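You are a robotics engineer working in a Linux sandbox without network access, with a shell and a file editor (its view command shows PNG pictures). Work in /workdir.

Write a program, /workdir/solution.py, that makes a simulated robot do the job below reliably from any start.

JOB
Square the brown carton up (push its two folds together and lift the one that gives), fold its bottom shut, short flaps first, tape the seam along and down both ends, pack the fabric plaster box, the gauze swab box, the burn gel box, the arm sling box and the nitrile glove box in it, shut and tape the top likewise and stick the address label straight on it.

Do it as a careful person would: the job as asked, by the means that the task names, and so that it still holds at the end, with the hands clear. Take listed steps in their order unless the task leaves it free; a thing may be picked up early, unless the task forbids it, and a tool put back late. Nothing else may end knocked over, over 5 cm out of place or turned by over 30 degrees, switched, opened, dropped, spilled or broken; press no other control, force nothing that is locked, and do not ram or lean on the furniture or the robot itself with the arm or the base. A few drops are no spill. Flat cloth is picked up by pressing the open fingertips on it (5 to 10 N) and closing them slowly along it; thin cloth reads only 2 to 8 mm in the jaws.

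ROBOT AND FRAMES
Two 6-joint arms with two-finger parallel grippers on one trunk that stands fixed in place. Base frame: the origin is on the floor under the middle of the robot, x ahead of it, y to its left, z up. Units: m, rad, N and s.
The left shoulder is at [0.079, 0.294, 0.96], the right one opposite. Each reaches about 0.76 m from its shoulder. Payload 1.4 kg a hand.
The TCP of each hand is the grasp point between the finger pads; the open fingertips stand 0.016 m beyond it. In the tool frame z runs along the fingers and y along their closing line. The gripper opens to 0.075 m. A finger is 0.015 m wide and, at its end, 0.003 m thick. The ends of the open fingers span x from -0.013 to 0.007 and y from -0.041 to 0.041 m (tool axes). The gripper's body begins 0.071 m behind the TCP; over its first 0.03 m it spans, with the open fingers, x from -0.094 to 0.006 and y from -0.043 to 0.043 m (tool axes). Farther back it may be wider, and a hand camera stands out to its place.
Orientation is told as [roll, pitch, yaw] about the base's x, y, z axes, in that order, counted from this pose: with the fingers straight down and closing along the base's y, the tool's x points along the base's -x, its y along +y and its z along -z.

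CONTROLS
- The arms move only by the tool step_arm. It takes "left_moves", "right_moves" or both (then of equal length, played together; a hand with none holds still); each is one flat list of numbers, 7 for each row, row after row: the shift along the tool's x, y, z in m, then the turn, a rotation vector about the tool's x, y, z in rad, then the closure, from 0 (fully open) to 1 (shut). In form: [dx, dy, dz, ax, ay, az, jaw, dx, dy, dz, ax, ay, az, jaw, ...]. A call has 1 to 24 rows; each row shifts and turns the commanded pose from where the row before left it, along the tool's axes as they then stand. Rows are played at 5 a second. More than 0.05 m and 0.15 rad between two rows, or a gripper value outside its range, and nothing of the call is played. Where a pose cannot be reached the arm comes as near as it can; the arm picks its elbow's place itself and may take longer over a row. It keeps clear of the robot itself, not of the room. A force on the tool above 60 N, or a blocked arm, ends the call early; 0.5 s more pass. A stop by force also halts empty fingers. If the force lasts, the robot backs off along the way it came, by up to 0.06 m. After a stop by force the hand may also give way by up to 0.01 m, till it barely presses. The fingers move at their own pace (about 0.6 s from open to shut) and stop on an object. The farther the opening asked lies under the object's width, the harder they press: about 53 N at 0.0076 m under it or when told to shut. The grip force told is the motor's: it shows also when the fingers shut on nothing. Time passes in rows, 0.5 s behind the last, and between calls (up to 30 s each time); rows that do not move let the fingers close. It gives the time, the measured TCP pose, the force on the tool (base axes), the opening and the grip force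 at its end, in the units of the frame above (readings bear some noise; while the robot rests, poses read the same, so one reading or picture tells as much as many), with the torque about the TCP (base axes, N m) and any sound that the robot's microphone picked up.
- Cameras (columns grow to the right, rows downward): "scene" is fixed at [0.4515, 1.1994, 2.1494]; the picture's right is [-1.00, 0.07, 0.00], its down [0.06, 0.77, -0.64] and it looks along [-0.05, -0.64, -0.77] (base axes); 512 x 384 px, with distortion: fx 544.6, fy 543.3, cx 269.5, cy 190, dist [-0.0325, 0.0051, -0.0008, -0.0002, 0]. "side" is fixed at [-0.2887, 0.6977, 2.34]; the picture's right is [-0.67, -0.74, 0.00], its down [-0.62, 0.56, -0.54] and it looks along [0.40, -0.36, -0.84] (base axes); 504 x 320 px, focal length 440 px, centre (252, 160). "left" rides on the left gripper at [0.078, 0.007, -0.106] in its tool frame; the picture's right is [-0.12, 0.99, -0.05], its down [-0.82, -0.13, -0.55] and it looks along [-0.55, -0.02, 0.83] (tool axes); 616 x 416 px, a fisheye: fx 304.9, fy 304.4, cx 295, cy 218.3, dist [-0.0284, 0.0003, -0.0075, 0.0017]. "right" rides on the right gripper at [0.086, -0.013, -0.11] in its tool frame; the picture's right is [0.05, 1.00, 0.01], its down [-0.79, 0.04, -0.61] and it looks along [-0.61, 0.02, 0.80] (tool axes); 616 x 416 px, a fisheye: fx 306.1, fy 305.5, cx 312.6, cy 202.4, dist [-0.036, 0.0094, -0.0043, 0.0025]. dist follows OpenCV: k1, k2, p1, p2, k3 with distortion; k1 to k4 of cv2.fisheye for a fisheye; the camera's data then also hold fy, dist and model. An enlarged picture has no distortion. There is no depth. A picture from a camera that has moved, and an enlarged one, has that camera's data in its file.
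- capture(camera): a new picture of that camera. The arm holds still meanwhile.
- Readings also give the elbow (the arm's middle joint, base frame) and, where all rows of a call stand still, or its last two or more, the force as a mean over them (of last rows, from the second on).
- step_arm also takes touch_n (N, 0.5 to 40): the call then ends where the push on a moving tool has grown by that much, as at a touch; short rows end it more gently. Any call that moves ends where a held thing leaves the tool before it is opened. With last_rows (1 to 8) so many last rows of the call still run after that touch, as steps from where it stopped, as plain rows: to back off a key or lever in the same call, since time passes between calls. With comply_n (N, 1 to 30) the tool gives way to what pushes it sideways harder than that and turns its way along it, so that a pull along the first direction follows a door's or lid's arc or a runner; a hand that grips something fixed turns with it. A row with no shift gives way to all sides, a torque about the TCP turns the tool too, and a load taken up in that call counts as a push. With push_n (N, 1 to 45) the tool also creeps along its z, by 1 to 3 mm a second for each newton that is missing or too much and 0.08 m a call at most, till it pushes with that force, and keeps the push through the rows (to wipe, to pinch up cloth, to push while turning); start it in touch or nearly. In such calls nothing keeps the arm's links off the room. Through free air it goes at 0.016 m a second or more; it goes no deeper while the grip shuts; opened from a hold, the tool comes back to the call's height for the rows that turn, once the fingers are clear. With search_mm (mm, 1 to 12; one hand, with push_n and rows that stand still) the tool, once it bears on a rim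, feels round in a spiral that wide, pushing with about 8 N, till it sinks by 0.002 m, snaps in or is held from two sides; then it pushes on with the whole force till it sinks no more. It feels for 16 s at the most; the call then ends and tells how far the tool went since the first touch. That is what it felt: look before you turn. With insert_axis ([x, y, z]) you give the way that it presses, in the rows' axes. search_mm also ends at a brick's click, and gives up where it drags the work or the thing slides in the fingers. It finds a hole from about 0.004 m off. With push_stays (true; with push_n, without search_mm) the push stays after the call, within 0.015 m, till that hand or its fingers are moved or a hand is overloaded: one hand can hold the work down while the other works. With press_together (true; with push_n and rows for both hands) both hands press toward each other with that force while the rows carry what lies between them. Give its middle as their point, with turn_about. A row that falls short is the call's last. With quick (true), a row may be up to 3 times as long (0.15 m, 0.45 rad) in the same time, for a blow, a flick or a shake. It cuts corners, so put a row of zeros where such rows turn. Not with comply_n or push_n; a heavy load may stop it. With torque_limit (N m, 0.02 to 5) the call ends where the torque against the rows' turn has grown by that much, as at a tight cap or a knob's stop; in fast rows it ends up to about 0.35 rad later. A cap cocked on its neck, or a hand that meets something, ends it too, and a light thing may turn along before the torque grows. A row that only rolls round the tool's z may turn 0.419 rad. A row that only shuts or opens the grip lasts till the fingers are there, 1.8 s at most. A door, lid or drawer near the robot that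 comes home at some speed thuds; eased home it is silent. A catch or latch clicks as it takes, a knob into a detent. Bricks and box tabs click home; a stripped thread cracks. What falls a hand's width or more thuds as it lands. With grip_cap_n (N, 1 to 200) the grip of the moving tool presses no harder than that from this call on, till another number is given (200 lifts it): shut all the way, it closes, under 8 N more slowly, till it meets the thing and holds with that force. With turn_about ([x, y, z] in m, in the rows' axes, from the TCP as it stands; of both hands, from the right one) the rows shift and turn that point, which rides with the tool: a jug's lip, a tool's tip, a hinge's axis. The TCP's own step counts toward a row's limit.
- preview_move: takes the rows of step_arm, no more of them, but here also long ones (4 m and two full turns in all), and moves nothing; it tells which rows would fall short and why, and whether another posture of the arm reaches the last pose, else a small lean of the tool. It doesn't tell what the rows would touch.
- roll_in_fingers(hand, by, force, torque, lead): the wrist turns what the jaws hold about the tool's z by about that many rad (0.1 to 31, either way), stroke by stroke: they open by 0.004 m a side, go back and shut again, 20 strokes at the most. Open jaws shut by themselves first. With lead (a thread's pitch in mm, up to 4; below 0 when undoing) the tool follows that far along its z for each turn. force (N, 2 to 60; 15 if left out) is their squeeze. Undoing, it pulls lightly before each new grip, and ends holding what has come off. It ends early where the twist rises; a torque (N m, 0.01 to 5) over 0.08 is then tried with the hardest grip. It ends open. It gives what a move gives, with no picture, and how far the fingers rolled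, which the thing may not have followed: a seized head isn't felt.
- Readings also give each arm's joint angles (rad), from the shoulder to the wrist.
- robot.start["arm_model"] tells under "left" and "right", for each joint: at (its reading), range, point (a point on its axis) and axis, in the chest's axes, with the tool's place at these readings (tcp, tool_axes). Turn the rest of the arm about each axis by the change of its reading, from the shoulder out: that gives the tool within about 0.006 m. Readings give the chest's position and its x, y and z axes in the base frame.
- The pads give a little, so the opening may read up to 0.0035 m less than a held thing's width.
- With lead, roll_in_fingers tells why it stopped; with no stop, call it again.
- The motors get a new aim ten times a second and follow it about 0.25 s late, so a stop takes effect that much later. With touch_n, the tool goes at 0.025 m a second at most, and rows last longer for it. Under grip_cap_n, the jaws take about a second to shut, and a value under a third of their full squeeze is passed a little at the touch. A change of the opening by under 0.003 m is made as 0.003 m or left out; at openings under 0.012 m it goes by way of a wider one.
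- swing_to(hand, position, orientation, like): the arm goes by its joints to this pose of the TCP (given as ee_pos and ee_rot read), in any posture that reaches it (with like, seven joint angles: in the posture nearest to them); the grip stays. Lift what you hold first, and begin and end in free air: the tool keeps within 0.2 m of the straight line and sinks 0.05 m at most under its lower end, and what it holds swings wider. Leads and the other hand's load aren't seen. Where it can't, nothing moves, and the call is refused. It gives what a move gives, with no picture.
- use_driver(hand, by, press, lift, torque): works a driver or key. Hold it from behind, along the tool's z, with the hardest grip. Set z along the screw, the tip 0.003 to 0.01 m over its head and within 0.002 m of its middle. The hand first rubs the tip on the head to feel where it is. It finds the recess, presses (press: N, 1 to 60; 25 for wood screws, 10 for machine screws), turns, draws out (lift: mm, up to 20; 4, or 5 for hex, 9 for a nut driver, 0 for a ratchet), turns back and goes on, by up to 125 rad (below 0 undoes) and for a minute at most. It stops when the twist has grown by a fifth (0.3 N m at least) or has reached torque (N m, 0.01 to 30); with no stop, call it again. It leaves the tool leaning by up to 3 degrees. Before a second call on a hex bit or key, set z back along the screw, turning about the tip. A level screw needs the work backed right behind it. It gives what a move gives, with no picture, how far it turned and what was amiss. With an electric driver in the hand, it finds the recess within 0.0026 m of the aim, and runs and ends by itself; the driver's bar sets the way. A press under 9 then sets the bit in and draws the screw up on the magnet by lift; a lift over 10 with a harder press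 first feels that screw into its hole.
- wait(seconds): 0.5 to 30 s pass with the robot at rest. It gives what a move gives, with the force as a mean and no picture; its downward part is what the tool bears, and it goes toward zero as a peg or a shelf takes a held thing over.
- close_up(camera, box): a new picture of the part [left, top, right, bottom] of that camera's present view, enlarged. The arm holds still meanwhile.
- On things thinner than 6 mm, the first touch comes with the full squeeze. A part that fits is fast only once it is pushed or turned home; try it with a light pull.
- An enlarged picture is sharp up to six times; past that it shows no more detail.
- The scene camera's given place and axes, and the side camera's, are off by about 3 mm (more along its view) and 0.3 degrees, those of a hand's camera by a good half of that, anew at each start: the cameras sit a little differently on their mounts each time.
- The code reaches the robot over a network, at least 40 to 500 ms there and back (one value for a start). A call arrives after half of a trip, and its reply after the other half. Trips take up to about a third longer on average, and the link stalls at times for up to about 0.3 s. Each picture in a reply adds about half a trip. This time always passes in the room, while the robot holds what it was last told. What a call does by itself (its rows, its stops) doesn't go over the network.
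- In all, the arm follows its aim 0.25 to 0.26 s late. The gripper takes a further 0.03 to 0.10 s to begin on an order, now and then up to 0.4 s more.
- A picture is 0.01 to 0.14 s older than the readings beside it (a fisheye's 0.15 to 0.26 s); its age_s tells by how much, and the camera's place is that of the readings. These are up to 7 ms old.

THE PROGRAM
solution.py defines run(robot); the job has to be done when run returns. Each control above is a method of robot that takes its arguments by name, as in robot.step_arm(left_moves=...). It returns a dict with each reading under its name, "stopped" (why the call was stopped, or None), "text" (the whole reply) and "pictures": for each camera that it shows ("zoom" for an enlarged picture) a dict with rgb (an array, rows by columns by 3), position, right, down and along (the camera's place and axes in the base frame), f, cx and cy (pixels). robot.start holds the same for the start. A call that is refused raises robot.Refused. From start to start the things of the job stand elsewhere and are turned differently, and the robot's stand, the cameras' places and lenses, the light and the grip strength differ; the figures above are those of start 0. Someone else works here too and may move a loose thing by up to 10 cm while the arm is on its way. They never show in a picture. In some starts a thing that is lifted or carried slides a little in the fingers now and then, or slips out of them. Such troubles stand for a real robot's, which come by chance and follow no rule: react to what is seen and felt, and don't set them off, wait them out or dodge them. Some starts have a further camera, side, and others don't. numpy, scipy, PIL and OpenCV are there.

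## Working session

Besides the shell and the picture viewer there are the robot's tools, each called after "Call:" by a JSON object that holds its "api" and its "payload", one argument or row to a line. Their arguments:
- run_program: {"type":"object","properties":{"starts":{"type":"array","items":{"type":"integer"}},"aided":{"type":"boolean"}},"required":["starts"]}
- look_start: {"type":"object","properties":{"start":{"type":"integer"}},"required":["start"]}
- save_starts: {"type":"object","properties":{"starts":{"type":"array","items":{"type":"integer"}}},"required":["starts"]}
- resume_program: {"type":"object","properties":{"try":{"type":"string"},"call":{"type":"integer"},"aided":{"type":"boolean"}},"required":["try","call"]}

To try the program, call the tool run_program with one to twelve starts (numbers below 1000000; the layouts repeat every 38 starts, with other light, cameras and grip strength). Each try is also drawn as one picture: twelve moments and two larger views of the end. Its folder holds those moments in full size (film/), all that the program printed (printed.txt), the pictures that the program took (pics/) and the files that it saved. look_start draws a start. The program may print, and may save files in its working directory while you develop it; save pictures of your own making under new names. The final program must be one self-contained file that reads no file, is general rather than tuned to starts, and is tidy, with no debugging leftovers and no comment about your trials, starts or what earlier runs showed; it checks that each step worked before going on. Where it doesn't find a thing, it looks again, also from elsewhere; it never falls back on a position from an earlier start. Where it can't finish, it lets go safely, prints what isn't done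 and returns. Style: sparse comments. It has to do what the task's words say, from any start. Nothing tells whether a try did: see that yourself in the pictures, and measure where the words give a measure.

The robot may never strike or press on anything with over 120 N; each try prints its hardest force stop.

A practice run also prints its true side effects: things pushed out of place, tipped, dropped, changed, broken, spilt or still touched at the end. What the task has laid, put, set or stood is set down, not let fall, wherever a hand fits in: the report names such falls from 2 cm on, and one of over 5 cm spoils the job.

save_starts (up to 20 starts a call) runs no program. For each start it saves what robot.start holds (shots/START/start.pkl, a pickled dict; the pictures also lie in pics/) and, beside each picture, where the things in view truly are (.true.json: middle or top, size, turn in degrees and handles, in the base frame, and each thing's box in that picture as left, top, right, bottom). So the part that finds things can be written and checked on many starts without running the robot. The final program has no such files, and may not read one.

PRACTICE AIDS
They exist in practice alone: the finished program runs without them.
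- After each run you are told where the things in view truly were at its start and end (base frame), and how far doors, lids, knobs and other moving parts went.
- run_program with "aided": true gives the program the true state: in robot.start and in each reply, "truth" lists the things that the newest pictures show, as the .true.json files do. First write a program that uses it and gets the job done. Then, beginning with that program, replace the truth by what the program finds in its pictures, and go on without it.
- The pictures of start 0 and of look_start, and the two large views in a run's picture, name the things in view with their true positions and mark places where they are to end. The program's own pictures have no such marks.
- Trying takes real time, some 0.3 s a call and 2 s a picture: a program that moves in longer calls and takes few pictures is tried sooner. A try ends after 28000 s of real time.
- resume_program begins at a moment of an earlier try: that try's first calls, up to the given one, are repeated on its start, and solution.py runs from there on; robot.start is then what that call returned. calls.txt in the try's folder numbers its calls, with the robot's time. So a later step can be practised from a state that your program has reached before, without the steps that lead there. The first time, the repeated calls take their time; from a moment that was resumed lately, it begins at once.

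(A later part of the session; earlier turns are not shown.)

```bash
cd /workdir && cat src/40_plan.py src/45_things.py | grep -v '^\s*$'
```

```text
# ---------------------------------------------------------------- planning
TRUNK = [Block(pose((-0.07, 0, 0.86)), (0.44, 0.9, 0.1)), Block(pose((-0.07, 0, 0.45)), (0.36, 0.36, 0.8)),
         Block(pose((-0.044, 0.01, 1.3)), (0.08, 0.09, 0.8))]
def all_axes(step=0.22):
    """Tool axes spread evenly over the directions from straight down to a little above level."""
    out = []
    for tilt in np.arange(0, 1.75, step):
        for bearing in np.linspace(0, 2 * np.pi, max(1, round(2 * np.pi * np.sin(tilt) / step)), endpoint=False):
            lean = turn(turn(Z, bearing) @ Y, -tilt) @ DOWN
            out += list(lean @ turn(Z, np.arange(20) * np.pi / 10))
    return np.array(out)
ANY_AXES = all_axes()
def facing(direction, within):
    return ANY_AXES[ANY_AXES[:, :, 2] @ unit(direction) > np.cos(within)]
def clinging(lean):
    """Tool axes whose fingertips do not slip on a level face, as the fingers' smooth front edges do."""
    axes = facing(-Z, lean)
    return axes[np.abs(axes[:, 2, 0]) < 0.5]
def touching(place, axes, point=TIP):
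    """Tool poses that bring a point of the tool to a place."""
    return pose(place, axes) @ pose(-np.asarray(point))
def pinches(places, closing, step=0.12):
    """Tool poses at the places that close along a direction."""
    axes = aim(closing, vec(0.31, 0.47, 0.83))[:, [1, 2, 0]] @ turn(Y, np.arange(0, 2 * np.pi, step))
    axes = np.vstack([axes, axes @ turn(Z, np.pi)])
    return pose(np.reshape(places, (-1, 1, 3)), axes).reshape(-1, 4, 4)
def unease(hand, T, obstacles, gap, room=0.015):
    """Cost of tool poses for being near joint limits or obstacles; over 100 where they cannot be taken."""
    if T.size > 16 * 6000 and len(T) > 1:
        return np.concatenate([unease(hand, part, obstacles, gap, room) for part in np.array_split(T, 2)])
    q, margin = hand.joints(T)
    cost = np.where(margin > 0.05, 0.03 / np.maximum(margin, 0.05) ** 1.5 + 0.05 * norm(q[..., 4:]) ** 2, 1e4)
    usable = cost < 100
    if obstacles and usable.any():
        clear = hand.clearance(q[usable], obstacles, gap, room)
        cost[usable] += 4 * (1 - clear / room) ** 2 + 100 * (clear < 0)
    return cost
def best_way(hand, stations, gap, liking=0.0, room=0.015, steady=3.0):
    """One pose from each station's (poses, obstacles), turning little between them. Returns the poses and their cost."""
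    total, trail, last = None, [], None
    for T, obstacles in stations:
        if not len(T):
            return [], np.inf
        cost = unease(hand, T, obstacles, gap, room) + liking
        keep = np.argsort(cost)[:400]
        T, cost = T[keep], cost[keep]
        if last is None:
            total, back = cost, None
        else:
            turning = cdist(T[:, :3, :3].reshape(-1, 9), last[:, :3, :3].reshape(-1, 9)) / np.sqrt(2)
            through = total + steady * turning * (1 + 3 * turning)
            total, back = cost + through.min(axis=1), through.argmin(axis=1)
        trail.append((T, back))
        last = T
    k, way = total.argmin(), []
    for T, back in trail[::-1]:
        way.append(T[k])
        k = None if back is None else back[k]
    return way[::-1], total.min()
def feasible(plan, cost, what):
    if cost >= 100:
        raise NoRoom("there is no room to " + what)
    return plan
def passes(check, *arguments, but=NoRoom):
    try:
        check(*arguments)
    except but:
        return False
    return True
def route(hand, start, end, obstacles, room=0.025):
    """Joint angles along a free way from start to end, or None."""
    weights = vec(0.45, 0.4, 0.35, 0.25, 0.2, 0.1)
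    at_ends = np.minimum(hand.clearance(np.array([start, end]), obstacles) - 0.002, room)
    def free(q):
        needed = np.minimum((at_ends + 0.15 * cdist(q * weights, [start * weights, end * weights])).min(axis=1), room)
        return hand.clearance(q, obstacles) >= needed
    def line(a, b):
        return np.linspace(a, b, int(norm((b - a) * weights) / 0.012) + 2)
    if free(line(start, end)).all():
        return line(start, end)
    random = np.random.default_rng(0)
    backed = [hand.joints(shifted(T, up * Z) @ pose((0, 0, -back))) for T in hand.tool([start, end])
              for up, back in product((0, 0.03, 0.07, 0.14), (0, 0.03, 0.07, 0.12))]
    for count, spread in ((150, 0.3), (500, 0.55), (1200, 0.8)):
        nodes = start + random.uniform(-0.15, 1.15, (count, 1)).clip(0, 1) * (end - start)
        nodes += random.normal(0, spread, (count, 6)) * random.uniform(0.2, 1, (count, 1))
        nodes = np.vstack([nodes.clip(LOW + 0.1, HIGH - 0.1)] + [q.clip(LOW + 0.05, HIGH - 0.05) for q, _ in backed])
        nodes = np.vstack([start, end, nodes[free(nodes) & (norm(hand.joints(hand.tool(nodes))[0] - nodes) < 1e-3)]])
        length = cdist(nodes * weights, nodes * weights) + 0.01
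        checked = set()
        for _ in range(2 * count):
            far, before = dijkstra(length, indices=1, return_predecessors=True)
            if np.isinf(far[0]):
                break
            path = [0]
            while path[-1] != 1:
                path.append(before[path[-1]])
            for a, b in zip(path, path[1:]):
                if (a, b) not in checked and not free(line(nodes[a], nodes[b])).all():
                    length[a, b] = length[b, a] = 0
                    break
                checked.add((a, b))
            else:
                return np.vstack([line(nodes[a], nodes[b]) for a, b in zip(path, path[1:])])
    return None
def travel(rig, hand, T, obstacles, gap=None):
    """Take a hand through free air to a pose."""
    if gap is not None and abs(gap - hand.goal.gap) > 0.002:
        rig.grip(hand, gap)
    obstacles = [*obstacles, *TRUNK, rig.other(hand).obstacle()]
    for room in (0.025, 0.04, 0.05):
        way = route(hand, np.clip(hand.joints(hand.goal.T)[0], LOW, HIGH), hand.joints(T)[0], obstacles, room)
        if way is None:
            break
        hand.trim = np.zeros(6)
        if hand.adrift:
            rig.swing(hand, hand.goal.T)
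        try:
            rig.go(hand, *hand.tool(way[:0:-3][::-1]), speed=0.15 if hand.thing else 0.22, spin=0.7)
        except Balked:
            continue
        if hand.adrift:
            rig.swing(hand, T)
        return
    raise NoRoom("the %s arm finds no free way" % hand.name)
def way_out(hand, T, obstacles, gap=None, way=None, room=0.028):
    """Poses that lead from this one into free air, about backwards or about in a given direction."""
    leans = np.array([(0, 0, 1)] + [(r * np.cos(a), r * np.sin(a), 1) for r in (0.35, 0.9) for a in np.arange(8) * np.pi / 4])
    steps = 0.012 * leans @ aim(-T[:3, 2] if way is None else way, vec(0.31, 0.47, 0.83)).T
    poses, clear = [T], [-1.0]
    while clear[-1] < room and len(poses) < 20:
        wanted = shifted(poses[-1], steps)
        q = hand.joints(wanted)[0].clip(LOW + 0.04, HIGH - 0.04)
        free = hand.clearance(q, obstacles, gap, room)
        k = np.argmax(free - 0.004 * norm(leans[:, :2]) - 3 * norm((hand.tool(q) - wanted)[:, :3, 3]))
        poses.append(hand.tool(q[k]))
        clear.append(free[k])
    return poses[:np.argmax(clear) + 1]
def hover(rig, hand, T, obstacles, gap=None, way=None):
    """Travel to where the way out of a pose ends. Returns the way in."""
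    poses = way_out(hand, T, [*obstacles, *TRUNK], gap, way)
    travel(rig, hand, poses[-1], obstacles, gap)
    return poses[-2::-1]
def reach(rig, hand, T, obstacles, gap=None, way=None):
    rig.go(hand, *hover(rig, hand, T, obstacles, gap, way), speed=0.07)
    rig.settle(hand, 0.002)
def withdraw(rig, hand, obstacles, way=None):
    hand.trim = np.zeros(6)
    rig.go(hand, *way_out(hand, hand.goal.T, [*obstacles, *TRUNK], None, way)[1:], speed=0.085)
def make_way(rig, hand, obstacles):
    if norm((hand.goal.T - hand.park)[:3, 3]) > 0.01:
        travel(rig, hand, hand.park, obstacles)
# ---------------------------------------------------------------- the things
CARD = 0.003
LENGTH, WIDTH, FLAP = 0.22, 0.15, 0.076
HALF, HALF_WIDTH = 0.1135, 0.0785
LONG_PIVOT, SHORT_PIVOT = 0.0505, 0.047
WALLS = ("front", "right", "back", "left")
BOTTOM, TOP = -1, 1
FLAPS = list(product(WALLS, (BOTTOM, TOP)))
FLAT = np.pi / 2
BROWN = Colour((0.15, -0.24), (0.33, -0.52), 0.05)
WHITE = Colour((-0.01, -0.02), (0.04, -0.07), 0.05, 5.0)
RED = Colour((0.48, -0.03), (1.15, -0.09), 0.14)
def nudged(T, x):
    """Shifted by x[:3] and turned about z, y and x by as much as follows."""
    return pose(T[:3, 3] + x[:3], exp(np.r_[x[3:6], 0, 0][2::-1]) @ T[:3, :3])
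def doubt(place, shear=0.02, bottom=0.03, top=0.03):
    """How far a carton may be from where it is thought to be, and its flaps from their angles."""
    return vec(place, place, 0.001, 7 * place, shear, *[bottom, top] * 4)
def lowest(thing):
    return min(block.corners[:, 2].min() for block in thing.blocks())
def resting(thing, T, height):
    thing = replace(thing, T=T)
    return replace(thing, T=shifted(T, (height - lowest(thing)) * Z))
@dataclass
class Thing:
    """A rigid thing: the parts that have its colour, its other parts with clear edges, and the rest of its bulk."""
    name: str
    colour: Colour
    coloured: list
    plain: list = ()
    bulk: list = ()
    T: np.ndarray = field(default_factory=pose)
    mass: float = 0.0
    spread, enough = vec(0.006, 0.006, 0.0007, 0.08), 0.27
    def _placed(self, parts):
        return [replace(part, T=self.T @ part.T) for part in parts]
    def painted(self):
        return self._placed(self.coloured)
    def shape(self):
        return self._placed([*self.coloured, *self.plain])
    def blocks(self):
        return self.shape() + self._placed(self.bulk)
    def varied(self, x):
        return replace(self, T=nudged(self.T, x))
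    def postures(self):
        """How else it may lie after a mishap."""
        return []
    @property
    def size(self):
        return self.coloured[0].size
class Box(Thing):
    opening, squeeze, half_turn = OPEN_WIDTH, 5.0, np.pi / 2
    def holds(self):
        """Tool poses across the box's width, in its frame, and how much each is disliked."""
        along, tilt = np.array(list(product((0, 0.14, 0.28, -0.22), np.arange(-8, 4) * 0.15))).T
        holds = pose(along[:, None] * self.size * X + (self.size[2] / 2 - 0.003) * Z, turn(Y, tilt) @ DOWN)
        return np.vstack([holds, pose(axes=turn(Z, np.pi)) @ holds]), np.tile(2 * np.abs(along) + np.sin(tilt) ** 2, 2)
    def balls(self):
        radius = self.size[2] / 2
        x, y, _ = np.maximum(self.size / 2 - 0.8 * radius, 0)
        return np.vstack([string((-x, side, 0), (x, side, 0), radius, 3) for side in (-y, y)])
    def varied(self, x):
        return replace(self, T=nudged(self.T, x[:6]), coloured=[Block(pose(), self.size * (1 + np.sum(x[6:])))])
    def postures(self):
        return [replace(self, coloured=[Block(pose(), self.size[[0, 2, 1]])])]
class Gun(Thing):
    """The tape gun lies on its side: x runs to its nose, z up from the middle of the roll."""
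    opening, squeeze, half_turn = 0.06, 200, np.pi
    def holds(self):
        """Those with the tool's x to the nose are fit for taping."""
        tilt, flip = np.array(list(product((0.2, 0.35, 0.05, -0.15, 0.55, 0.75, -0.35), (1, -1)))).T
        return pose((-0.05, -0.017, -0.004), [aim(-Z + np.tan(t) * X, f * X) for t, f in zip(tilt, flip)]), 4 * (tilt - 0.2) ** 2
    def balls(self):
        return np.vstack([string((-0.14, -0.017, 0), (-0.04, -0.017, 0), 0.017, 5), string((0.1, -0.04, 0), (0.125, -0.045, 0), 0.033, 2),
                          [(*(ROLL + 0.026 * turn(Z, k * np.pi / 4) @ X), 0.033) for k in range(8)]])
class Label(Thing):
    """x runs from the free end to the end that rests on the feeder."""
    opening, squeeze, half_turn = 0.04, 200, np.pi / 2
    def holds(self):
        bearing, flip = np.array(list(product(np.arange(-0.9, 0.91, 0.15), (1, -1)))).T
        return pose((-0.045, 0, 0), [aim(turn(Z, b) @ X, f * turn(Z, b) @ Y) for b, f in zip(bearing, flip)]), 3 * bearing ** 2
    def balls(self):
        return np.vstack([string((-0.02, y, 0), (0.04, y, -0.025), 0.01, 3) for y in (-0.024, 0.024)])
@dataclass
class Carton:
    """x runs from the left wall to the right one, y to the front wall, z to the top; shear is 90 degrees when square."""
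    T: np.ndarray
    shear: float = np.pi / 2
    folds: dict = field(default_factory=dict)
    colour: Colour = BROWN
    name, half_turn, spread, enough = "carton", np.pi / 2, doubt(0.006), 0.33
    def wall(self, name):
        """A frame in the wall's middle with y outward and z to the top, and the wall's length."""
        slant = WIDTH * vec(np.cos(self.shear), -np.sin(self.shear), 0)
        corners = vec(-LENGTH / 2, WIDTH / 2, 0) + np.array([0 * X, LENGTH * X, LENGTH * X + slant, slant, 0 * X])
        a, b = corners[WALLS.index(name):][:2]
        return self.T @ pose((a + b) / 2, aim(Z, b - a)) @ pose((0, 0.002, 0)), norm(b - a)
    def flap(self, name, end, fold=None):
        """A frame in the middle of the flap's crease with y out of its outer face and z to its free edge."""
        T, length = self.wall(name)
        fold = self.folds.get((name, end), 0) if fold is None else fold
        pivot = LONG_PIVOT if length > 0.2 else SHORT_PIVOT
        return T @ pose((0, 0, end * pivot), np.diag([end, 1, end]) @ turn(X, fold)), length - 0.006
    def folds_at(self):
        """The middles of the two edges along which the carton was laid flat."""
        return at(self.T, [(-LENGTH / 2, WIDTH / 2, 0),
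                           (LENGTH / 2 + WIDTH * np.cos(self.shear), WIDTH * (0.5 - np.sin(self.shear)), 0)])
    def folded(self, end, **folds):
        return replace(self, folds={**self.folds, **{(name, end): fold for name, fold in folds.items()}})
    def panels(self):
        out = {}
        for name in WALLS:
            T, length = self.wall(name)
            out[name] = Block(T, vec(length, CARD, 2 * (LONG_PIVOT if length > 0.2 else SHORT_PIVOT)))
            for end in (BOTTOM, TOP):
                T, length = self.flap(name, end)
                out[name, end] = Block(T @ pose((0, 0, FLAP / 2)), vec(length, CARD, FLAP))
        return out
    def blocks(self, *touched, slack=0.012):
        return [replace(block, slack=slack * (key in touched)) for key, block in self.panels().items()]
    shape = painted = blocks
    def varied(self, x):
        folds = {flap: self.folds.get(flap, 0) + change for flap, change in zip(FLAPS, x[5:])}
        return replace(self, T=nudged(self.T, x[:4]), shear=self.shear + np.sum(x[4:5]), folds={**self.folds, **folds})
    def postures(self):
        if self.shear < rad(80):
            return [replace(self, shear=shear) for shear in rad([2, 15, 35, 60, 85])]
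        return [replace(self, T=self.T @ pose(axes=turn(X, angle))) for angle in (FLAT, -FLAT)]
    def gauged(self, flap, views, hiders):
        """With a flap at the angle where the pictures show its outline best, however far that is from where it should be."""
        folds, expected = rad(np.arange(-45, 106, 2)), self.folds.get(flap, 0)
        frames, length = self.flap(*flap, folds)
        outline = np.vstack([string((-0.44, 0, 1), (0.44, 0, 1), 0, 7), *(string((x, 0, 0.3), (x, 0, 0.9), 0, 7) for x in (-0.5, 0.5))])
        face = np.array(list(product(np.linspace(-0.42, 0.42, 5), [0], (0.3, 0.6, 0.88), [0])))
        outline, face = (placed(frames, part * (length, 0, FLAP, 0))[..., :3] for part in (outline, face))
        outline = np.dstack([outline, frames[:, :3, np.repeat((0, 2, 2), 7)].mT])
        rest = [panel for key, panel in self.panels().items() if key != flap]
        panels = [Block(T @ pose(FLAP / 2 * Z), vec(length, CARD, FLAP)) for T in frames]
        score = -3 * np.minimum(np.abs(folds - expected) / 0.3, 1)
        for view in views:
            eye, others = view.T[:3, 3], edges_of(rest)
            others = others[view.sees(others[:, :3], rest + hiders)]
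            alone = view.sees(face, hiders) & ~np.any([panel.hides(eye, 2 * face - eye) for panel in rest], axis=0)
            score += ((self.colour.likeness(view.tones_at(view.pixels(face))) ** 0.5 - 0.45) * alone).sum(axis=1)
            score += ((shown(view, outline) - 0.6) * view.sees(outline[..., :3], rest + hiders)).sum(axis=1)
            if len(others):
                score -= np.array([panel.hides(eye, others[:, :3]) for panel in panels]) @ (shown(view, others) - 0.6) / 2
        best = folds[score.argmax()]
        return self if abs(best - expected) < 0.1 else replace(self, folds={**self.folds, flap: best})
BOXES = [Box(name, colour, [Block(pose(), vec(*size))]) for name, colour, size in (
    ("nitrile glove box", Colour((0.13, 0.3), (0.3, 0.72), 0.08), (0.077, 0.046, 0.031)),
    ("arm sling box", Colour((-0.45, 0.01), (-1.1, 0.02), 0.1), (0.077, 0.05, 0.029)),
    ("burn gel box", RED, (0.091, 0.033, 0.029)),
    ("fabric plaster box", Colour((0.3, -0.37), (0.66, -0.85), 0.09), (0.082, 0.048, 0.025)),
    ("gauze swab box", WHITE, (0.067, 0.052, 0.036)))]
ROLL, ROLLER, ROLLER_RADIUS = vec(0.0355, 0.01, 0), vec(0.1415, -0.049, 0), 0.012
FOR_TAPING = [0, 4]
GUN = Gun("tape gun", RED, [Block(pose((-0.0875, -0.017, 0.001)), vec(0.127, 0.021, 0.029)), Drum(pose(ROLL), vec(0.072, 0.072, 0.048))],
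          [Drum(pose(ROLL), vec(0.107, 0.107, 0.048)), Drum(pose(ROLLER - 0.002 * Z), vec(0.023, 0.023, 0.052))],
          [Block(pose((0.11, -0.039, -0.002)), vec(0.08, 0.044, 0.054))], mass=0.48)
LABEL = Label("address label", WHITE, [Block(pose(), vec(0.096, 0.064, 0))])
FEEDER = Label("label feeder", WHITE, LABEL.coloured, [Block(pose((0.039, 0, -0.038)), vec(0.106, 0.118, 0.073))])
LEAFLET = Thing("leaflet", WHITE, [Block(pose(axes=turn(Y, 0.532)) @ pose((0, 0, 0.1505)), vec(0.002, 0.42, 0.301))], (),
                [Block(pose((0.105, 0, 0.01)), vec(0.18, 0.4, 0.02))])
TABLE = Thing("table", WHITE, [Block(pose(), vec(0.541, 1.096, 0))])
```

```bash
cd /workdir && cat dev/main.py; grep -n '^def \|^class ' dev/lib.py; cat dev/who; cat dev/sol
```

```text
from lib import *
import lib
TN={'tape gun':'red tape gun','label feeder':'address label'}
LAST=[]
lib.DEBUG=lambda w,views,thing,found,support,share: LAST.append((views,thing,found,support,share))
def err(a,c):
    d=mm((a.T-c.T)[:3,3]); r=np.degrees(log(a.T[:3,:3]@c.T[:3,:3].T)).round().astype(int)
    return '%d,%d,%d/%d'%(*d,r[2])+('(%d,%d)'%tuple(r[:2]) if np.abs(r[:2]).max()>1 else '')
_glance=Bench.glance
def glance(s,*guesses,spread=None):
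    b=s.rig; b.fresh=[]; KEEP[0]=1; LAST.clear(); t0=time.process_time()
    r=_glance(s,*guesses,spread=spread); KEEP[0]=0
    views,_,f,sup,sh=next((x for x in LAST if x[2] is r),LAST[-1]); txt=''
    if isinstance(f,Carton):
        txt=folds(f)
        if sum(n.endswith('flap') for n in set(b.fresh))>=2:
            c=true_carton(b,False); txt+=' ERR '+err(f,c)+' sh%d '%np.degrees(c.shear)+' '.join('%s%s=%d'%(n[0],'bt'[e>0],np.degrees(a)) for (n,e),a in c.folds.items() if abs(a-f.folds.get((n,e),0))>.09 and any(n in x and ('top' if e>0 else 'bottom') in x for x in b.fresh))
    elif TN.get(f.name,f.name) in b.fresh:
        t=b.T[TN.get(f.name,f.name)]; txt='ERR %s/%d tilt%s'%(mm(f.T[:3,3]-t['centre']),np.degrees(wrap(yaw_of(f.T[:,0])-rad(t['yaw']),FLAT)),t.get('tilt'))
    say(b.n,'SEE' if r else 'MISS',f.name[:7],callers().replace('find:','').split('<',1)[-1] if 'find:' in callers()[:5] else callers().rsplit('<',1)[0],''.join(v.name[:2] for v in views),'%d/%d'%(sup*100,sh*100),'d',err(f,guesses[0]),txt)
    os.makedirs('fit',exist_ok=True)
    if views: grid([overlay(v,f.shape(),360,s.others(f)) for v in views],4,'fit/%d.jpg'%b.n); pickle.dump(([lean(v) for v in views],guesses,spread,s.others(f),f),open('fit/%d.pkl'%b.n,'wb'))
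    return r
_gauge=Bench.gauge
def gauge(s,fl):
    b=s.rig; b.fresh=[]; KEEP[0]=1; r=_gauge(s,fl); KEEP[0]=0
    say(b.n,'GAUGE',callers().split('<')[0],*['%s%s=%d(%s)'%(n[0],'bt'[e>0],np.degrees(a),''.join('%d%s'%(t['now'],'?'*(t['name'] not in b.fresh)) for k,t in b.T.items() if k.startswith(n) and k.endswith('flap') and ('top' in k)==(e>0))) for (n,e),a in zip(fl,r)]); return r
Bench.gauge=gauge
def lean(v):
    import copy; v=copy.copy(v); v.__dict__.pop('tones',None); return v
Bench.glance=glance
_let=lib.let_go
def let_go(b,w):
    e=sys.exception(); say(b.n,'TROUBLE',e,where(e)); print(' ',b.n,where(e)[:70]); b.snap(w.carton.T[:3,3],.35); _let(b,w)
lib.let_go=let_go
_roll=Strip.roll
def roll(s,*a): n=s.rig.n; ok=_roll(s,*a); say(s.rig.n,'roll',a[0],ok,s.rig.n-n,'calls off',mm(s.off)); return ok
Strip.roll=roll
def main(robot,resume=None,upto=99):
    t0=time.time(); words='survey'; k0=0
    try:
        if resume: k0=resume[1]; b,w,lay=load(robot,resume[0],str(k0))
        else:
            b=Rig(robot); views,P=survey(b); b.save('cal'); pickle.dump(([lean(v) for v in views],P),open('views.pkl','wb')); w=Bench(b,views,P); del views; LAST.clear()
        if k0==0: persist(b,w,lambda:bring_within_reach(b,w)); lay=Layout(b,w)
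        say('layout',*[gs(T) for T in (lay.folding[-1],lay.taping[-1],lay.folding[1],lay.taping[1],lay.rest)])
        for k,(words,step) in list(enumerate(steps_of(b,w,lay)))[k0:]:
            b.save(str(k),w,lay); say('== %d %s call %d t=%d real %d cpu %d'%(k,words,b.n,b.t,time.time()-t0,time.process_time()),*NOTES); NOTES.clear()
            if k>=upto: break
            persist(b,w,step)
        import resource; print('DONE',b.n,'calls',round(time.time()-t0),'s',resource.getrusage(0).ru_maxrss>>10,'MB')
    except Failed as e: print('FAILED',words,b.n,e,where(e)); say('FAILED',e,where(e),tried(),*NOTES)
6:def say(*a):
8:def callers(f=None):
14:def where(e):
17:class Rig(_Rig):
77:def load(robot,run,tag):
87:def tpose(t): return pose(t['centre'],turn(Z,rad(t['yaw'])))
88:def wire(im,v,T,size,col=(0,255,255),sc=1):
94:def grid(ims,cols,out='/workdir/view/a.png',sc=1):
98:def ortho(v,T,x0,x1,y0,y1,res=0.0005,step=0.02):
109:def true_carton(b,look=True):
134:def folds(c): return 'sh=%d '%np.degrees(c.shear)+' '.join('%s%s=%d'%(n[0],'bt'[e>0],np.degrees(a)) for (n,e),a in sorted(c.folds.items(),key=lambda k:k[0][::-1]) if abs(a)>0.04)
135:def draw_balls(v,balls,gam=0.55):
142:def trace(p,r=0.3,cams=('scene',),fn=None,rows=24,w=320,after=0,most=99):
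144:def untrace(cols=5):
147:def mm(v): return (np.asarray(v)*1000).round().astype(int)
148:def cstate(b):
150:def here(): return int(os.getcwd().split('start')[-1])
151:def why(h,way,obs,gap=None):
158:def look_from(b,h,eye,p,obs):
163:def small(v,w=400): return cv2.resize((255*(v.rgb[...,::-1]/255.)**.6).astype(np.uint8),(w,int(w*.72)),interpolation=cv2.INTER_AREA)
164:def overlay(v,parts,w=400,hid=(),gam=.6):
170:def fix_cast(b,views=()):
180:class Fake: pass
181:class IdealBench(Bench):
195:def gs(T): return '%d,%d,%d'%(*(T[:2,3]*100).round(),round(np.degrees(yaw_of(T[:,0]))))
197:def choose_ground(bench,balls,room,liking,check,what):
203:def tried():
207:def plan_view(w,title='',zones=True,extra=()):
#!/bin/sh
awk -v a=$2 -v b=$3 '$1>=a && $1<=b' /workdir/runs/$1/who.txt | grep -v "close_up\|capture" | sed 's/step_arm //;s/<[^ ]*//;s/out of reach, approached as far as the arm can/OOR/;s/\[ */[/g;s/  */ /g' | cut -c1-${4:-170}
#!/bin/sh
# usage: sol ['resume=("082",5),upto=9']
printf 'import os,sys\nfor k in ("OMP_NUM_THREADS","OPENBLAS_NUM_THREADS"): os.environ[k]="1"\nsys.path.insert(0,"/workdir/dev")\nfrom main import *\ndef run(robot): main(robot,%s)\n' "$1" > /workdir/solution.py
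cd /tmp && python3 /workdir/solution.py && echo import ok
```

```bash
cd /workdir && cat src/47_bench.py src/50_handling.py src/90_run.py | grep -v '^\s*$'
```

```text
# ---------------------------------------------------------------- finding the things
IN_HAND = vec(0.004, 0.004, 0.004, 0.04, 0.04, 0.04)
def corners_of(parts, margin=0.0):
    return np.vstack([replace(part, size=part.size + 2 * margin).corners for part in parts])
class Bench:
    """What is known of the table and the things on it."""
    def __init__(self, rig, views, points):
        self.rig, self.things, self.walls, self.zones, self.packed, self.taped = rig, {}, [], {}, {}, set()
        self.area = Block(pose((0.6, 0, 0.8)), vec(1.0, 1.9, 0.8))
        self.table = np.percentile(points[np.all(np.abs(points - (0.45, 0, 0.75)) < (0.3, 0.6, 0.15), axis=1), 2], 25) - 0.015
        flat = Carton(pose(axes=aim(X, -Y)), rad(2))
        flat = self.discover(views, replace(flat, T=shifted(flat.T, -flat.folds_at().mean(axis=0))), 0.9, (0.006, 0.006, 0.006, 0.02))
        self.table = lowest(flat)
        chart = Chart(views, self.area, self.table, TRUNK, 0.02)
        tints = chart.tones[(chart.weights > 0.02) & (norm(chart.points - flat.T[:3, 3]) < 0.3), 1:]
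        tint = np.median(tints[tints[:, 1] - tints[:, 0] > 0.12], axis=0)
        self.discover(views, replace(TABLE, colour=Colour(0.85 * tint, 1.3 * tint, 0.04)), 0.6, (0.01, 0.01, 0.001, 0.02))
        self.set_table(self.things.pop(TABLE.name))
        self.discover(views, LEAFLET, 0.8, (0.015, 0.015, 0.001, 0.04))
        self.discover(views, FEEDER, 1.2, (0.006, 0.006, 0.002, 0.08))
        self.discover(views, GUN, np.pi, (0.006, 0.006, 0.002, 0.05))
        for box in BOXES:
            self.discover(views, box, np.pi / 2, (0.005, 0.005, 0.002, 0.1, 0, 0, 0.03))
    def set_table(self, top):
        """The table stands in a corner, with walls behind it and at its right end."""
        self.area = Block(top.T, top.size + 0.8 * Z)
        self.top = Block(pose((*top.T[:2, 3], self.table - 0.05), top.T[:3, :3]), top.size + 0.1 * Z)
        self.walls = [Block(top.T @ pose(side * (top.size / 2 + 0.05)), 3 - 2.9 * np.abs(side)) for side in (X, -Y)]
        choose_parking(self.rig, self.walls)
    @property
    def carton(self):
        return self.things[Carton.name]
    @property
    def gun(self):
        return self.things[GUN.name]
    @property
    def boxes(self):
        return [thing for thing in self.things.values() if isinstance(thing, Box)]
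    def note(self, thing):
        self.things[thing.name] = thing
        return thing
    def others(self, *things):
        left_out = [thing.name for thing in (*things, *(hand.thing for hand in self.rig.hands)) if thing]
        return [block for name, thing in self.things.items() if name not in left_out for block in thing.blocks()]
    def room(self, *things):
        """All obstacles but the given things and those in the hands, the table first."""
        return [self.top, *self.walls, *self.others(*things)]
    def kept_free(self, thing):
        return [zone for user, zones in self.zones.items() if user != thing.name for zone in zones]
    def margin(self, points):
        """How far points are inside the table's edges."""
        return (self.top.size / 2 - np.abs(at(inv(self.top.T), points[..., :3])))[..., :2].min(axis=-1)
    def places(self, yaws, step=0.025):
        """Level frames all over the part of the table that is within reach."""
        spots = np.array(list(product(np.arange(0.22, 0.7, step), np.arange(-0.75, 0.75, step), [self.table])))
        return pose(spots[self.margin(spots) > 0.03, None], turn(Z, yaws)).reshape(-1, 4, 4)
    def fitted(self, views, thing, spread, trust=0.0):
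        """The thing as the pictures show it, and how sure that is: 1 is enough. With trust, edges can make up for colour."""
        hiders = self.others(thing) + TRUNK
        found, support = fit(views, thing, np.asarray(spread), hiders)
        share = found.colour.share(views, found, hiders)
        if DEBUG: DEBUG(self, views, thing, found, support, share)
        return found, support / thing.enough * np.clip(np.sqrt(share / 0.5), trust, 1)
    def likeliest(self, views, guesses, spread, trust=0.0):
        return max((self.fitted(views, guess, spread, trust) for guess in guesses), key=lambda pair: pair[1])
    def candidates(self, views, thing, most_yaw):
        """Where on the table the thing may be, as it now stands but turned by up to so much."""
        thing = resting(thing, pose(axes=thing.T[:3, :3]), self.table)
        corners = corners_of(thing.painted())
        radius, low, high = norm(corners[:, :2]).max(), corners[:, 2].min(), corners[:, 2].max()
        cell = 0.005 if radius < 0.18 else 0.01
        levels = np.linspace(low, high, 3) if high - low > 0.07 else [min(part.corners[:, 2].max() for part in thing.painted())]
        charts = [Chart(views, self.area, level, self.others(thing) + TRUNK, cell) for level in levels]
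        for T in search(charts, thing.colour, thing.painted(), np.arange(-most_yaw, most_yaw, 1.5 * cell / radius)):
            yield replace(thing, T=T @ thing.T)
    def discover(self, views, thing, most_yaw, spread):
        """Find a thing for the first time."""
        for side in (1, -1, 0):
            found, sure = self.likeliest(views, self.candidates(views, thing, most_yaw), spread)
            if sure >= 1:
                return self.note(replace(found, colour=found.colour.learnt(views, found, self.others(found) + TRUNK)))
            if side and LEAFLET.name in self.things:
                views += self.peek(replace(found, T=pose(at(self.area.T, (0, 0.35 * side, 0.03)))))
        raise Failed("the %s is not to be found" % thing.name)
    def pictures(self, guesses, margin):
        """Enlarged pictures of a thing from the cameras that have the best view of it."""
        points, hiders = edges_of(guesses[0].shape())[:, :3], self.others(guesses[0]) + TRUNK
        corners = np.vstack([corners_of(guess.shape(), margin) for guess in guesses])
        shares = {name: self.rig.camera(name).sees(points, hiders).mean() for name in (*self.rig.fixed, "left", "right")}
        views, total = [], 0.0
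        for name in sorted(shares, key=lambda name: -shares[name] - 0.3 * (name in self.rig.fixed)):
            if shares[name] > 0.25 and total < 1.2:
                views.append(self.rig.look(name, corners))
                total += shares[name]
        return [view for view in views if view]
    def peek(self, thing):
        """Bring an empty hand's camera to where it has a new view of a thing. Returns the whole picture in a list."""
        middle, points, room = thing.T[:3, 3], edges_of(thing.shape())[::3, :3], self.room()
        eyes = middle + np.array([turn(Z, bearing) @ vec(-out, 0, up) for bearing, (out, up)
                                  in product(np.arange(-1.8, 1.81, 0.45), ((0.1, 0.3), (0.22, 0.28), (0.33, 0.26)))])
        cameras = np.array([pose(eye, aim(middle - eye, Z) @ turn(Z, np.arange(12) * np.pi / 6) @ turn(X, -0.3)) for eye in eyes])
        hidden = [np.any([hider.hides(eye, points) for hider in self.others(thing)], axis=0).mean() for eye in eyes]
        plans = []
        for hand in self.rig.hands:
            T = cameras @ inv(hand.mount)
            cost = unease(hand, T, room + TRUNK + [self.rig.other(hand).obstacle()], OPEN_WIDTH, 0.05)
            cost += (20 * vec(*hidden) + 8 * (norm(eyes - hand.lens.T[:3, 3]) < 0.12))[:, None] + 100 * hand.busy
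            plans.append((cost.min(), hand, T.reshape(-1, 4, 4)[cost.argmin()]))
        cost, hand, T = min(plans, key=lambda plan: plan[0])
        if cost >= 100:
            return []
        travel(self.rig, hand, T, room)
        self.rig.grip(hand, OPEN_WIDTH)
        return [self.rig.look(hand.name)]
    def glance(self, *guesses, spread=None):
        """Look at a thing where it should be, without moving. Returns it as it is, or None."""
        spread = guesses[0].spread if spread is None else spread
        views = self.pictures(guesses, 0.01 + 2 * spread[0])
        found, sure = self.likeliest(views, guesses, spread, 0.5)
        if spread[0] > 0.008:
            found, sure = self.fitted(views, found, 0.5 * spread, 0.5)
        return found if sure >= 1 else None
    def seek(self, *guesses, spread=None):
        """Search the table for a thing, if need be from other places."""
        spread = guesses[0].spread if spread is None else spread
        for attempt in range(4):
            if attempt:
                self.peek(guesses[0])
            if attempt == 1:
                guesses += tuple(guesses[0].postures())
            near = Block(pose(guesses[0].T[:3, 3]), vec(0.45, 0.45 + 0.3 * attempt, 0.1)).corners
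            views = [self.rig.look(name, near) for name in self.rig.fixed] + [self.rig.look(hand.name) for hand in self.rig.hands]
            views = [view for view in views if view]
            candidates = [candidate for guess in guesses for candidate in self.candidates(views, guess, guess.half_turn)]
            best, sure = self.likeliest(views, [guesses[0], *candidates], spread)
            found = sure > 0.7 and self.glance(best, spread=spread)
            if found:
                return self.note(found)
        raise Failed("the %s is not to be found" % guesses[0].name)
    def find(self, *guesses, spread=None):
        return self.note(self.glance(*guesses, spread=spread) or self.seek(*guesses, spread=spread))
    def confirm(self, thing):
        """Find a thing again just before it is touched."""
        found = self.find(thing)
        if np.any(vec(*apart(found.T, thing.T)) > (0.015, 0.15)):
            raise Moved("the %s is no longer where it was" % thing.name)
        return found
    def gauge(self, flaps):
        """Measure the angles of some of the carton's flaps."""
        views = self.pictures([self.carton, replace(self.carton, folds={})], 0.015)
        for flap in flaps:
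            self.note(self.carton.gauged(flap, views, self.others(Carton) + TRUNK))
        return [self.carton.folds.get(flap, 0.0) for flap in flaps]
    def see_held(self, hand):
        """Check how a thing sits in the fingers."""
        if hand.gap < 0.5 * hand.thing.size[1]:
            raise Failed("the %s has slipped out of the fingers" % hand.thing.name)
        found = self.glance(replace(hand.thing, T=hand.T @ inv(hand.hold)), spread=IN_HAND)
        if found:
            hand.hold = inv(found.T) @ hand.T
    def review(self):
        """Look how the carton is now, and whether the other loose things are still where they were."""
        carton, spread = self.carton, doubt(0.014, 0.1, 0.1, 0.1)
        upper = list(product(WALLS, [TOP if carton.T[2, 2] > 0 else BOTTOM])) * int(abs(carton.T[2, 2]) > 0.7)
        self.find(carton, replace(carton, folds={**carton.folds, **dict.fromkeys(upper, 0)}), spread=spread)
        if upper:
            self.gauge(upper)
        views = [self.rig.look(name) for name in (*self.rig.fixed, "left", "right")]
        for thing in (self.gun, *self.boxes):
            hiders, points = self.others(thing) + TRUNK, edges_of(thing.painted())[:, :3]
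            clear = [view for view in views if view.sees(points, hiders).mean() > 0.7]
            if clear and thing.colour.share(clear, thing, hiders) < 0.2:
                self.find(thing)
# ---------------------------------------------------------------- taking and laying
HANDY = 14.0
def least(costs):
    return np.unravel_index(costs.argmin(), costs.shape)
def grasp_costs(rig, thing, places, room, gap=None):
    """Costs by place, hand and hold. The first obstacle is what the thing rests on."""
    holds, dislike = thing.holds()
    obstacles = room and eased(room[:1], 0.01) + room[1:] + TRUNK
    return np.stack([unease(hand, places[..., None, :, :] @ holds, obstacles, gap or thing.opening) + dislike
                     for hand in rig.hands], axis=-2)
def find_place(rig, bench, thing, first, then, room, shunned=()):
    """Where to lay a thing, given what each grasp costs before and after. Returns the place, the grasp and the cost."""
    places = bench.places(np.arange(-thing.half_turn, thing.half_turn, np.pi / 12)) @ pose((thing.T[2, 3] - bench.table) * Z)
    balls = placed(places, thing.balls())
    clear = clearance(balls, room[1:], 0.04)
    margin = bench.margin(balls[:, balls[0, :, 2] - balls[0, :, 3] < bench.table + 0.005]).min(axis=1)
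    cost = 4 * (1 - clear / 0.04) ** 2 + 3 * norm((places - thing.T)[:, :3, 3]) + 3 * (margin < 0.03)
    cost += sum(2.0 * (clearance(balls, other.blocks()) < 0.02) for other in shunned)
    fit_ones = (clear > 0.012) & (bench.margin(places[:, :3, 3]) > 0.04) & (margin > 0)
    places, cost = feasible(places[fit_ones], 100 * ~fit_ones.any(), "lay down the " + thing.name), cost[fit_ones]
    for obstacles, most, chance in (([], 300, 3), (room, 1, 0)):
        grasps = grasp_costs(rig, thing, places, obstacles)
        total = cost + (grasps + first).min(axis=(1, 2)) + (grasps + then).min(axis=(1, 2))
        keep = np.argsort(total + chance * np.random.default_rng(0).random(len(total)))[:most]
        places, cost = places[keep], cost[keep]
    return places[0], least(grasps[keep[0]] + first), total.min()
def take(rig, bench, thing, grasp):
    hand, hold = rig.hands[grasp[0]], thing.holds()[0][grasp[1]]
    make_way(rig, rig.other(hand), bench.room())
    hover(rig, hand, thing.T @ hold, bench.room(), thing.opening)
    thing = bench.confirm(thing)
    reach(rig, hand, thing.T @ hold, bench.room(), thing.opening)
    if abs(rig.grip(hand, 0, thing.squeeze) + 0.001 - thing.size[1]) > 0.006:
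        raise Failed("the %s was not gripped" % thing.name)
    hand.carry(thing, hold)
    rig.go(hand, shifted(hand.goal.T, 0.015 * Z), speed=0.04)
    withdraw(rig, hand, bench.room(), way=Z)
    if thing.mass:
        rig.go(hand, shifted(hand.goal.T, 0.015 * Z), speed=0.05, rest=2)
        hand.load = (np.clip(hand.weigh(hand.load[1]), 0.6 * thing.mass, 1.5 * thing.mass), hand.load[1])
    return hand
def lay(rig, bench, hand, place):
    thing, room = replace(hand.thing, T=place), bench.room()
    hover(rig, hand, place @ hand.hold, room, way=Z)
    bench.see_held(hand)
    reach(rig, hand, shifted(place, 0.003 * Z) @ hand.hold, room, way=Z)
    down = place @ hand.hold
    rig.go(hand, down, speed=0.02)
    hand.carry()
    rig.go(hand, down, rest=2)
    rig.grip(hand, min(hand.gap + (0.03 if thing.mass else 0.009), OPEN_WIDTH))
    bench.note(thing)
    withdraw(rig, hand, bench.room(), way=Z)
def shove(rig, bench, thing, spot, step, down, lean, outcome=None):
    """Set shut fingertips on a spot, pressing down with a force, and take the thing a step along the table."""
    moved, room = replace(thing, T=shifted(thing.T, step) if outcome is None else outcome), bench.room(thing)
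    stations = [(touching(place, clinging(lean)), eased(room[:1] + state.blocks(), 0.008) + room[1:] + TRUNK)
                for place, state in ((spot, thing), (spot + step, moved))]
    way, cost, hand = min(((*best_way(hand, stations, 0, steady=20), hand) for hand in rig.hands), key=lambda plan: plan[1])
    start, end = feasible(way, cost, "reach the " + thing.name)
    make_way(rig, rig.other(hand), bench.room())
    reach(rig, hand, shifted(start, 0.025 * Z), bench.room(), 0, way=Z)
    bench.confirm(thing)
    rig.go(hand, start, Aim(start, 0, -down * Z), Aim(end, 0, down * (unit(step) / 2 - Z)), shifted(end, 0.004 * Z), speed=0.04)
    bench.note(moved)
    withdraw(rig, hand, bench.room(), way=Z)
    return bench.seek(moved)
def draw_nearer(rig, bench, box):
    """Press on a box's nearer end and slide it towards the shoulder; it swings round behind the fingertips."""
    shoulder = min((hand.base for hand in rig.hands), key=lambda base: norm(base - box.T[:3, 3]))
    spot = min(at(box.T, box.size * [(0.25, 0, 0.5), (-0.25, 0, 0.5)]), key=lambda point: norm(point - shoulder))
    steps = turn(Z, vec(0, 0.4, -0.4, 0.8, -0.8)) @ unit((shoulder - spot) * (1, 1, 0)) * vec(0.1, 0.07, 0.04)[:, None, None]
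    steps = steps.reshape(-1, 3)
    swept = np.concatenate([placed(shifted(box.T, share * steps), box.balls()) for share in (0.5, 1)], axis=1)
    return shove(rig, bench, box, spot, steps[clearance(swept, bench.others(box), 0.025).argmax()], 4, 1.15)
def bring_within_reach(rig, bench):
    for _ in range(3):
        for box in bench.boxes:
            if grasp_costs(rig, box, box.T, [bench.top]).min() > 100:
                passes(draw_nearer, rig, bench, box)
def relay(rig, bench, thing, then, avoided):
    """Lay a thing on a free place that suits the next grasp."""
    first = grasp_costs(rig, thing, thing.T, bench.room(thing))
    place, grasp, cost = find_place(rig, bench, thing, first, then, bench.room(thing) + avoided)
    lay(rig, bench, take(rig, bench, thing, feasible(grasp, cost, "move the " + thing.name)), place)
def free_up(rig, bench, box):
    """Move a neighbour that keeps the hands from a box, or else draw the box out."""
    for other in (*bench.boxes, bench.gun):
        costs = grasp_costs(rig, box, box.T, bench.room(box, other))
        hand, hold = least(costs)
        needed = rig.hands[hand].obstacle(box.T @ box.holds()[0][hold], OPEN_WIDTH)
        if costs.min() < 100 and passes(relay, rig, bench, other, 0, bench.kept_free(other) + [low_part(needed, bench)]):
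            return
    draw_nearer(rig, bench, box)
def low_part(cluster, bench):
    return Cluster(cluster.balls[cluster.balls[:, 2] - cluster.balls[:, 3] < bench.table + 0.065] + (0, 0, 0, 0.008))
def put_aside(rig, bench, thing, then):
    """Get a thing out of the way and fit for the next grasp, if need be by passing it to the other hand."""
    first = grasp_costs(rig, thing, thing.T, bench.room(thing)).min(axis=1, keepdims=True)
    if first.min() > 100 and isinstance(thing, Box):
        free_up(rig, bench, thing)
    elif not passes(relay, rig, bench, thing, then, bench.kept_free(thing)):
        relay(rig, bench, thing, 1e4 * (first < 100), [])
def fetch(rig, bench, thing, then):
    """Take a thing with a grasp that costs little afterwards, laying it down in between if need be. Returns the grasp."""
    for limit in (HANDY, 100, 100, 100):
        thing = bench.things[thing.name]
        total = grasp_costs(rig, thing, thing.T, bench.room(thing)) + then
        if total.min() < min(limit + then.min(), 100):
            take(rig, bench, thing, least(total))
            return least(total)
        put_aside(rig, bench, thing, then)
    raise Failed("the %s cannot be taken as needed" % thing.name)
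def bring(rig, bench, thing, places, costs):
    """Bring a thing to one of the places, whose costs are given by place, hand and hold."""
    hand, hold = fetch(rig, bench, thing, feasible(costs.min(axis=0), costs.min(), "lay down the " + thing.name))
    lay(rig, bench, rig.hands[hand], places[costs[:, hand, hold].argmin()])
def put_down(rig, bench, hand):
    """Lay what a hand holds on the nearest free place where it can be taken again."""
    thing = hand.thing
    first = np.full((2, len(thing.holds()[0])), 1e4)
    first[rig.hands.index(hand), norm((thing.holds()[0] - hand.hold).reshape(-1, 16)).argmin()] = 0
    place, _, cost = find_place(rig, bench, thing, first, 0, bench.room() + bench.kept_free(thing))
    lay(rig, bench, hand, place if cost < 100 else thing.T)
def stand_clear(rig, bench):
    passes(make_way, rig, rig.right, bench.room())
    for hand in rig.hands:
        make_way(rig, hand, bench.room())
def let_go(rig, bench):
    """Take both hands off the work and park them, empty."""
    def loosen(hand):
        if hand.thing and hand.gap < 0.5 * hand.thing.size[1]:
            bench.note(replace(hand.thing, T=shifted(hand.thing.T, (hand.T - hand.thing.T)[:3, 3] * (1, 1, 0))))
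            hand.carry()
        if not hand.thing and hand.busy:
            rig.grip(hand, min(hand.gap + 0.03, OPEN_WIDTH))
        withdraw(rig, hand, bench.room() + [rig.other(hand).obstacle()], way=Z if hand.thing else 0.3 * Z - hand.T[:3, 2])
    def park(hand):
        if hand.thing:
            put_down(rig, bench, hand)
        make_way(rig, hand, bench.room())
    passes(rig.move, {hand: [hand.T] for hand in rig.hands}, 0.04, but=Failed)
    for _ in range(3):
        hands = sorted(rig.hands, key=lambda hand: hand.thing is not None)
        if all([passes(step, hand, but=Failed) for step, hand in product((loosen, park), hands)]):
            return
# ---------------------------------------------------------------- the job
def steps_of(rig, bench, layout):
    """The job's steps, each with its words."""
    def shutting(end, word):
        return [("fold the %s's short flaps" % word, lambda: (stand(rig, bench, layout.folding[end], end), fold_short_flaps(rig, bench))),
                ("fold the %s's long flaps" % word, lambda: fold_long_flaps(rig, bench, layout.taping[end])),
                ("tape the " + word, lambda: tape_seam(rig, bench))]
    return [("make room", layout.make_room), ("lay the tape gun ready", layout.ready_gun),
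            ("square the carton", layout.square_up), ("make room", layout.make_room),
            ("stand the carton up", lambda: stand(rig, bench, layout.folding[BOTTOM], BOTTOM)), *shutting(BOTTOM, "bottom"),
            ("make room", layout.make_room), ("turn the carton over", lambda: stand(rig, bench, layout.folding[TOP], TOP)),
            *[("pack the boxes", lambda: pack_one(rig, bench))] * len(BOXES), *shutting(TOP, "top"),
            ("stick the label on", lambda: stick_label(rig, bench)), ("press the label down", lambda: press_label(rig, bench)),
            ("put the tape gun back", layout.return_gun), ("take the hands away", lambda: stand_clear(rig, bench))]
def persist(rig, bench, step):
    """Do a step; after a mishap let go, look at the table again and try anew."""
    mishaps = 0
    while True:
        try:
            if mishaps:
                bench.review()
            return step()
        except Failed as trouble:
            mishaps += 0.5 if isinstance(trouble, Moved) else 1
            print("trouble:", trouble)
            let_go(rig, bench)
            if mishaps >= 3:
                raise
def run(robot):
    rig, undone = Rig(robot), ["the whole job"]
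    try:
        bench = Bench(rig, *survey(rig))
        persist(rig, bench, lambda: bring_within_reach(rig, bench))
        steps = steps_of(rig, bench, Layout(rig, bench))
        undone = [words for words, _ in steps]
        for _, step in steps:
            persist(rig, bench, step)
            undone.pop(0)
        print("The job is done.")
    except (Failed, robot.Refused) as trouble:
        print("Stopped, because %s. Not done: %s." % (trouble, ", ".join(dict.fromkeys(undone))))
```

```bash
cd /workdir && sed -n 1,86p dev/lib.py | cut -c1-260
```

```text
import glob, os, pickle, time, sys, json
for _f in sorted(glob.glob('/workdir/src/[0-9]*.py')): exec(compile(open(_f).read(),_f,'exec'))
np.set_printoptions(precision=3,suppress=True,linewidth=200)
A=np.array; NOTES=[]; KEEP=[0]
import warnings; warnings.filterwarnings('ignore','Optimal rotation')
def say(*a):
    with open('log.txt','a') as f: print(*a,file=f)
def callers(f=None):
    f=f or sys._getframe(1); out=[]
    while f:
        if '/src/' in f.f_code.co_filename and '20_' not in f.f_code.co_filename and '90_' not in f.f_code.co_filename: out.append('%s:%d'%(f.f_code.co_name,f.f_lineno))
        f=f.f_back
    return '<'.join(out[:3])
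def where(e):
    import traceback; return '<'.join('%s:%d'%(t.name,t.lineno) for t in traceback.extract_tb(e.__traceback__)[::-1] if '/src/' in t.filename and t.name not in('feasible','move','go','<lambda>'))
_Rig=Rig
class Rig(_Rig):
    def __init__(s,robot):
        s.n=0; s.T={}; s.fresh=[]; s.t=0; s.take(robot.start); super().__init__(robot)
    def take(s,r):
        s.t=r.get('t',s.t)
        if r.get('truth'):
            s.fresh=s.fresh*KEEP[0]+[t['name'] for t in r['truth']]
            s.T.update({t['name'].replace('brown carton ',''):t for t in r['truth']})
        for k in r:
            if 'heard' in k and r[k]!='rip': say(s.n,'SOUND',r[k])
    def look(s,name,points=None): return super().look(name,points) if s.robot else s.camera(name)
    def call(s,name,**k):
        if s.robot is None:
            s.n+=1
            for h in s.hands:
                if name=='swing_to' and k['hand']==h.name: h.order=pose(k['position']+h.shift,Rotation.from_euler('xyz',k['orientation']).as_matrix()@DOWN)
                if h.name+'_moves' in k: h.gap=max((1-k[h.name+'_moves'][-1])*OPEN_WIDTH,h.thing.size[1] if isinstance(h.thing,(Box,Gun)) else 0)
            s.heard='rip snap'; return {'stopped':None,'text':''}
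        try: r=super().call(name,**k)
        except s.robot.Refused as e: say(s.n,'refused',name,e); raise
        s.n+=1; s.take(r)
        s.line=[s.n,name,callers(),r.get('heard') or '']+[l for l in r.get('text','').split('\n') if name=='step_arm' and not l.startswith(('left_','right_','t:','chest','heard','truth')) and 'joints allow' not in l and not l.startswith('stops so')]
        if s.line[4:]: say(s.n,'TEXT',callers(),*[l.replace('out of reach, approached as far as the arm can','OOR')[:170] for l in s.line[4:]])
        if name!='step_arm': s.who()
        if 't' in r: s.last={a:b for a,b in r.items() if a not in('pictures','truth')}
        if r['stopped']: say(s.n,'stopped',r['stopped'],callers())
        if TR and name=='step_arm' and s.n>=TR['after']:
            n=s.n; txt=TR['fn']() if TR['fn'] else ''
            for cam in TR['cams']:
                c=s.camera(cam); p=TR['p']() if callable(TR['p']) else TR['p']
                v=s.look(cam,A(p)+TR['r']*A([[1,.7,0],[-1,-.7,0],[1,-.7,0],[-1,.7,0]])@c.T[:3,:3].T) if cam in s.fixed else s.look(cam)
                im=cv2.resize((255*(v.rgb[...,::-1]/255.)**.7).astype(np.uint8),(TR['w'],TR['w']*3//4),interpolation=cv2.INTER_AREA); cv2.putText(im,str(n),(2,12),0,.45,(0,255,255),1); TR['ims'].append(im)
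            if txt: print(n,txt)
            globals()['MOST_ROWS']=TR['rows']
            if len(TR['ims'])>=TR['most']: untrace(); raise Failed('trace done')
        return r
    def move(s,ways,*a_,**k):
        for h,w in ways.items():
            q,m=h.joints(A([a.T if isinstance(a,Aim) else a for a in w]))
            if m.min()<-0.005: NOTES.append('limit %s %s J%d %.2f'%(h.name[0],callers(),np.minimum(q-LOW,HIGH-q)[m.argmin()].argmin()+1,m.min()))
        try: super().move(ways,*a_,**k); s.ideal()
        finally: s.robot and s.who(*ways)
    def who(s,*hs):
        with open('who.txt','a') as f: print(*s.line,*['%s%s g%.1f F%s e%s'%(h.name[0],mm(h.T[:3,3]),h.gap*1000,h.felt(h.goal.point).round(1),mm(h.miss)) for h in hs],file=f)
    def grip(s,h,gap,force=200):
        g=super().grip(h,gap,force); f=sys._getframe(1)
        return g if s.robot else CARD if f.f_code.co_name=='pinch_card' else f.f_locals['thing'].size[1] if f.f_code.co_name=='take' else g
    def swing(s,h,T): r=super().swing(h,T); s.ideal(); return r
    def ideal(s):
        for h in s.hands*(s.robot is None):
            q=h.joints(h.goal.T)[0]; h.q=h.joints(h.order)[0]-h.heading*h.stiction+(h.weight(q)-h.torques(q,h.goal.point,h.goal.push))/STIFFNESS; h.told=h.tool(h.q)
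    def snap(s,p,r=0.2,cam='scene',tag=None):
        c=s.camera(cam); v=s.look(cam,A(p)+r*A([[1,.7,0],[-1,-.7,0],[1,-.7,0],[-1,.7,0]])@c.T[:3,:3].T)
        if v and s.robot: cv2.imwrite(f's_{s.n:03d}_{tag or cam}.png',v.rgb[...,::-1])
        return v
    def ang(s):
        return ' '.join(''.join(w[0] for w in n.split()[:2])+'=%d'%t['now'] for n,t in sorted(s.T.items()) if 'now' in t and t['name'] in s.fresh)
    def save(s,tag,*more):
        if s.robot is None: return
        rb=s.robot; s.robot=None; pickle.dump((s,*more),open(f'ck_{tag}.pkl','wb')); s.robot=rb
def load(robot,run,tag):
    o=pickle.load(open(glob.glob(f'/workdir/runs/{run}*/ck_{tag}.pkl')[0],'rb')); o[0].robot=robot; o[0].heard=''
    if robot: o[0].take(robot.start)
    for h in o[0].hands: h.__dict__.setdefault('held',np.zeros((0,4)))
    if not hasattr(h,'park'): choose_parking(o[0],[])
    fix_cast(o[0])
    if len(o)>1:
        o[1].__dict__.setdefault('taped',set()); z=o[1].zones
        if isinstance(z,list): o[1].zones={u:[b for a,b in z if a==u] for u,_ in z}
    return o if len(o)>1 else o[0]
```

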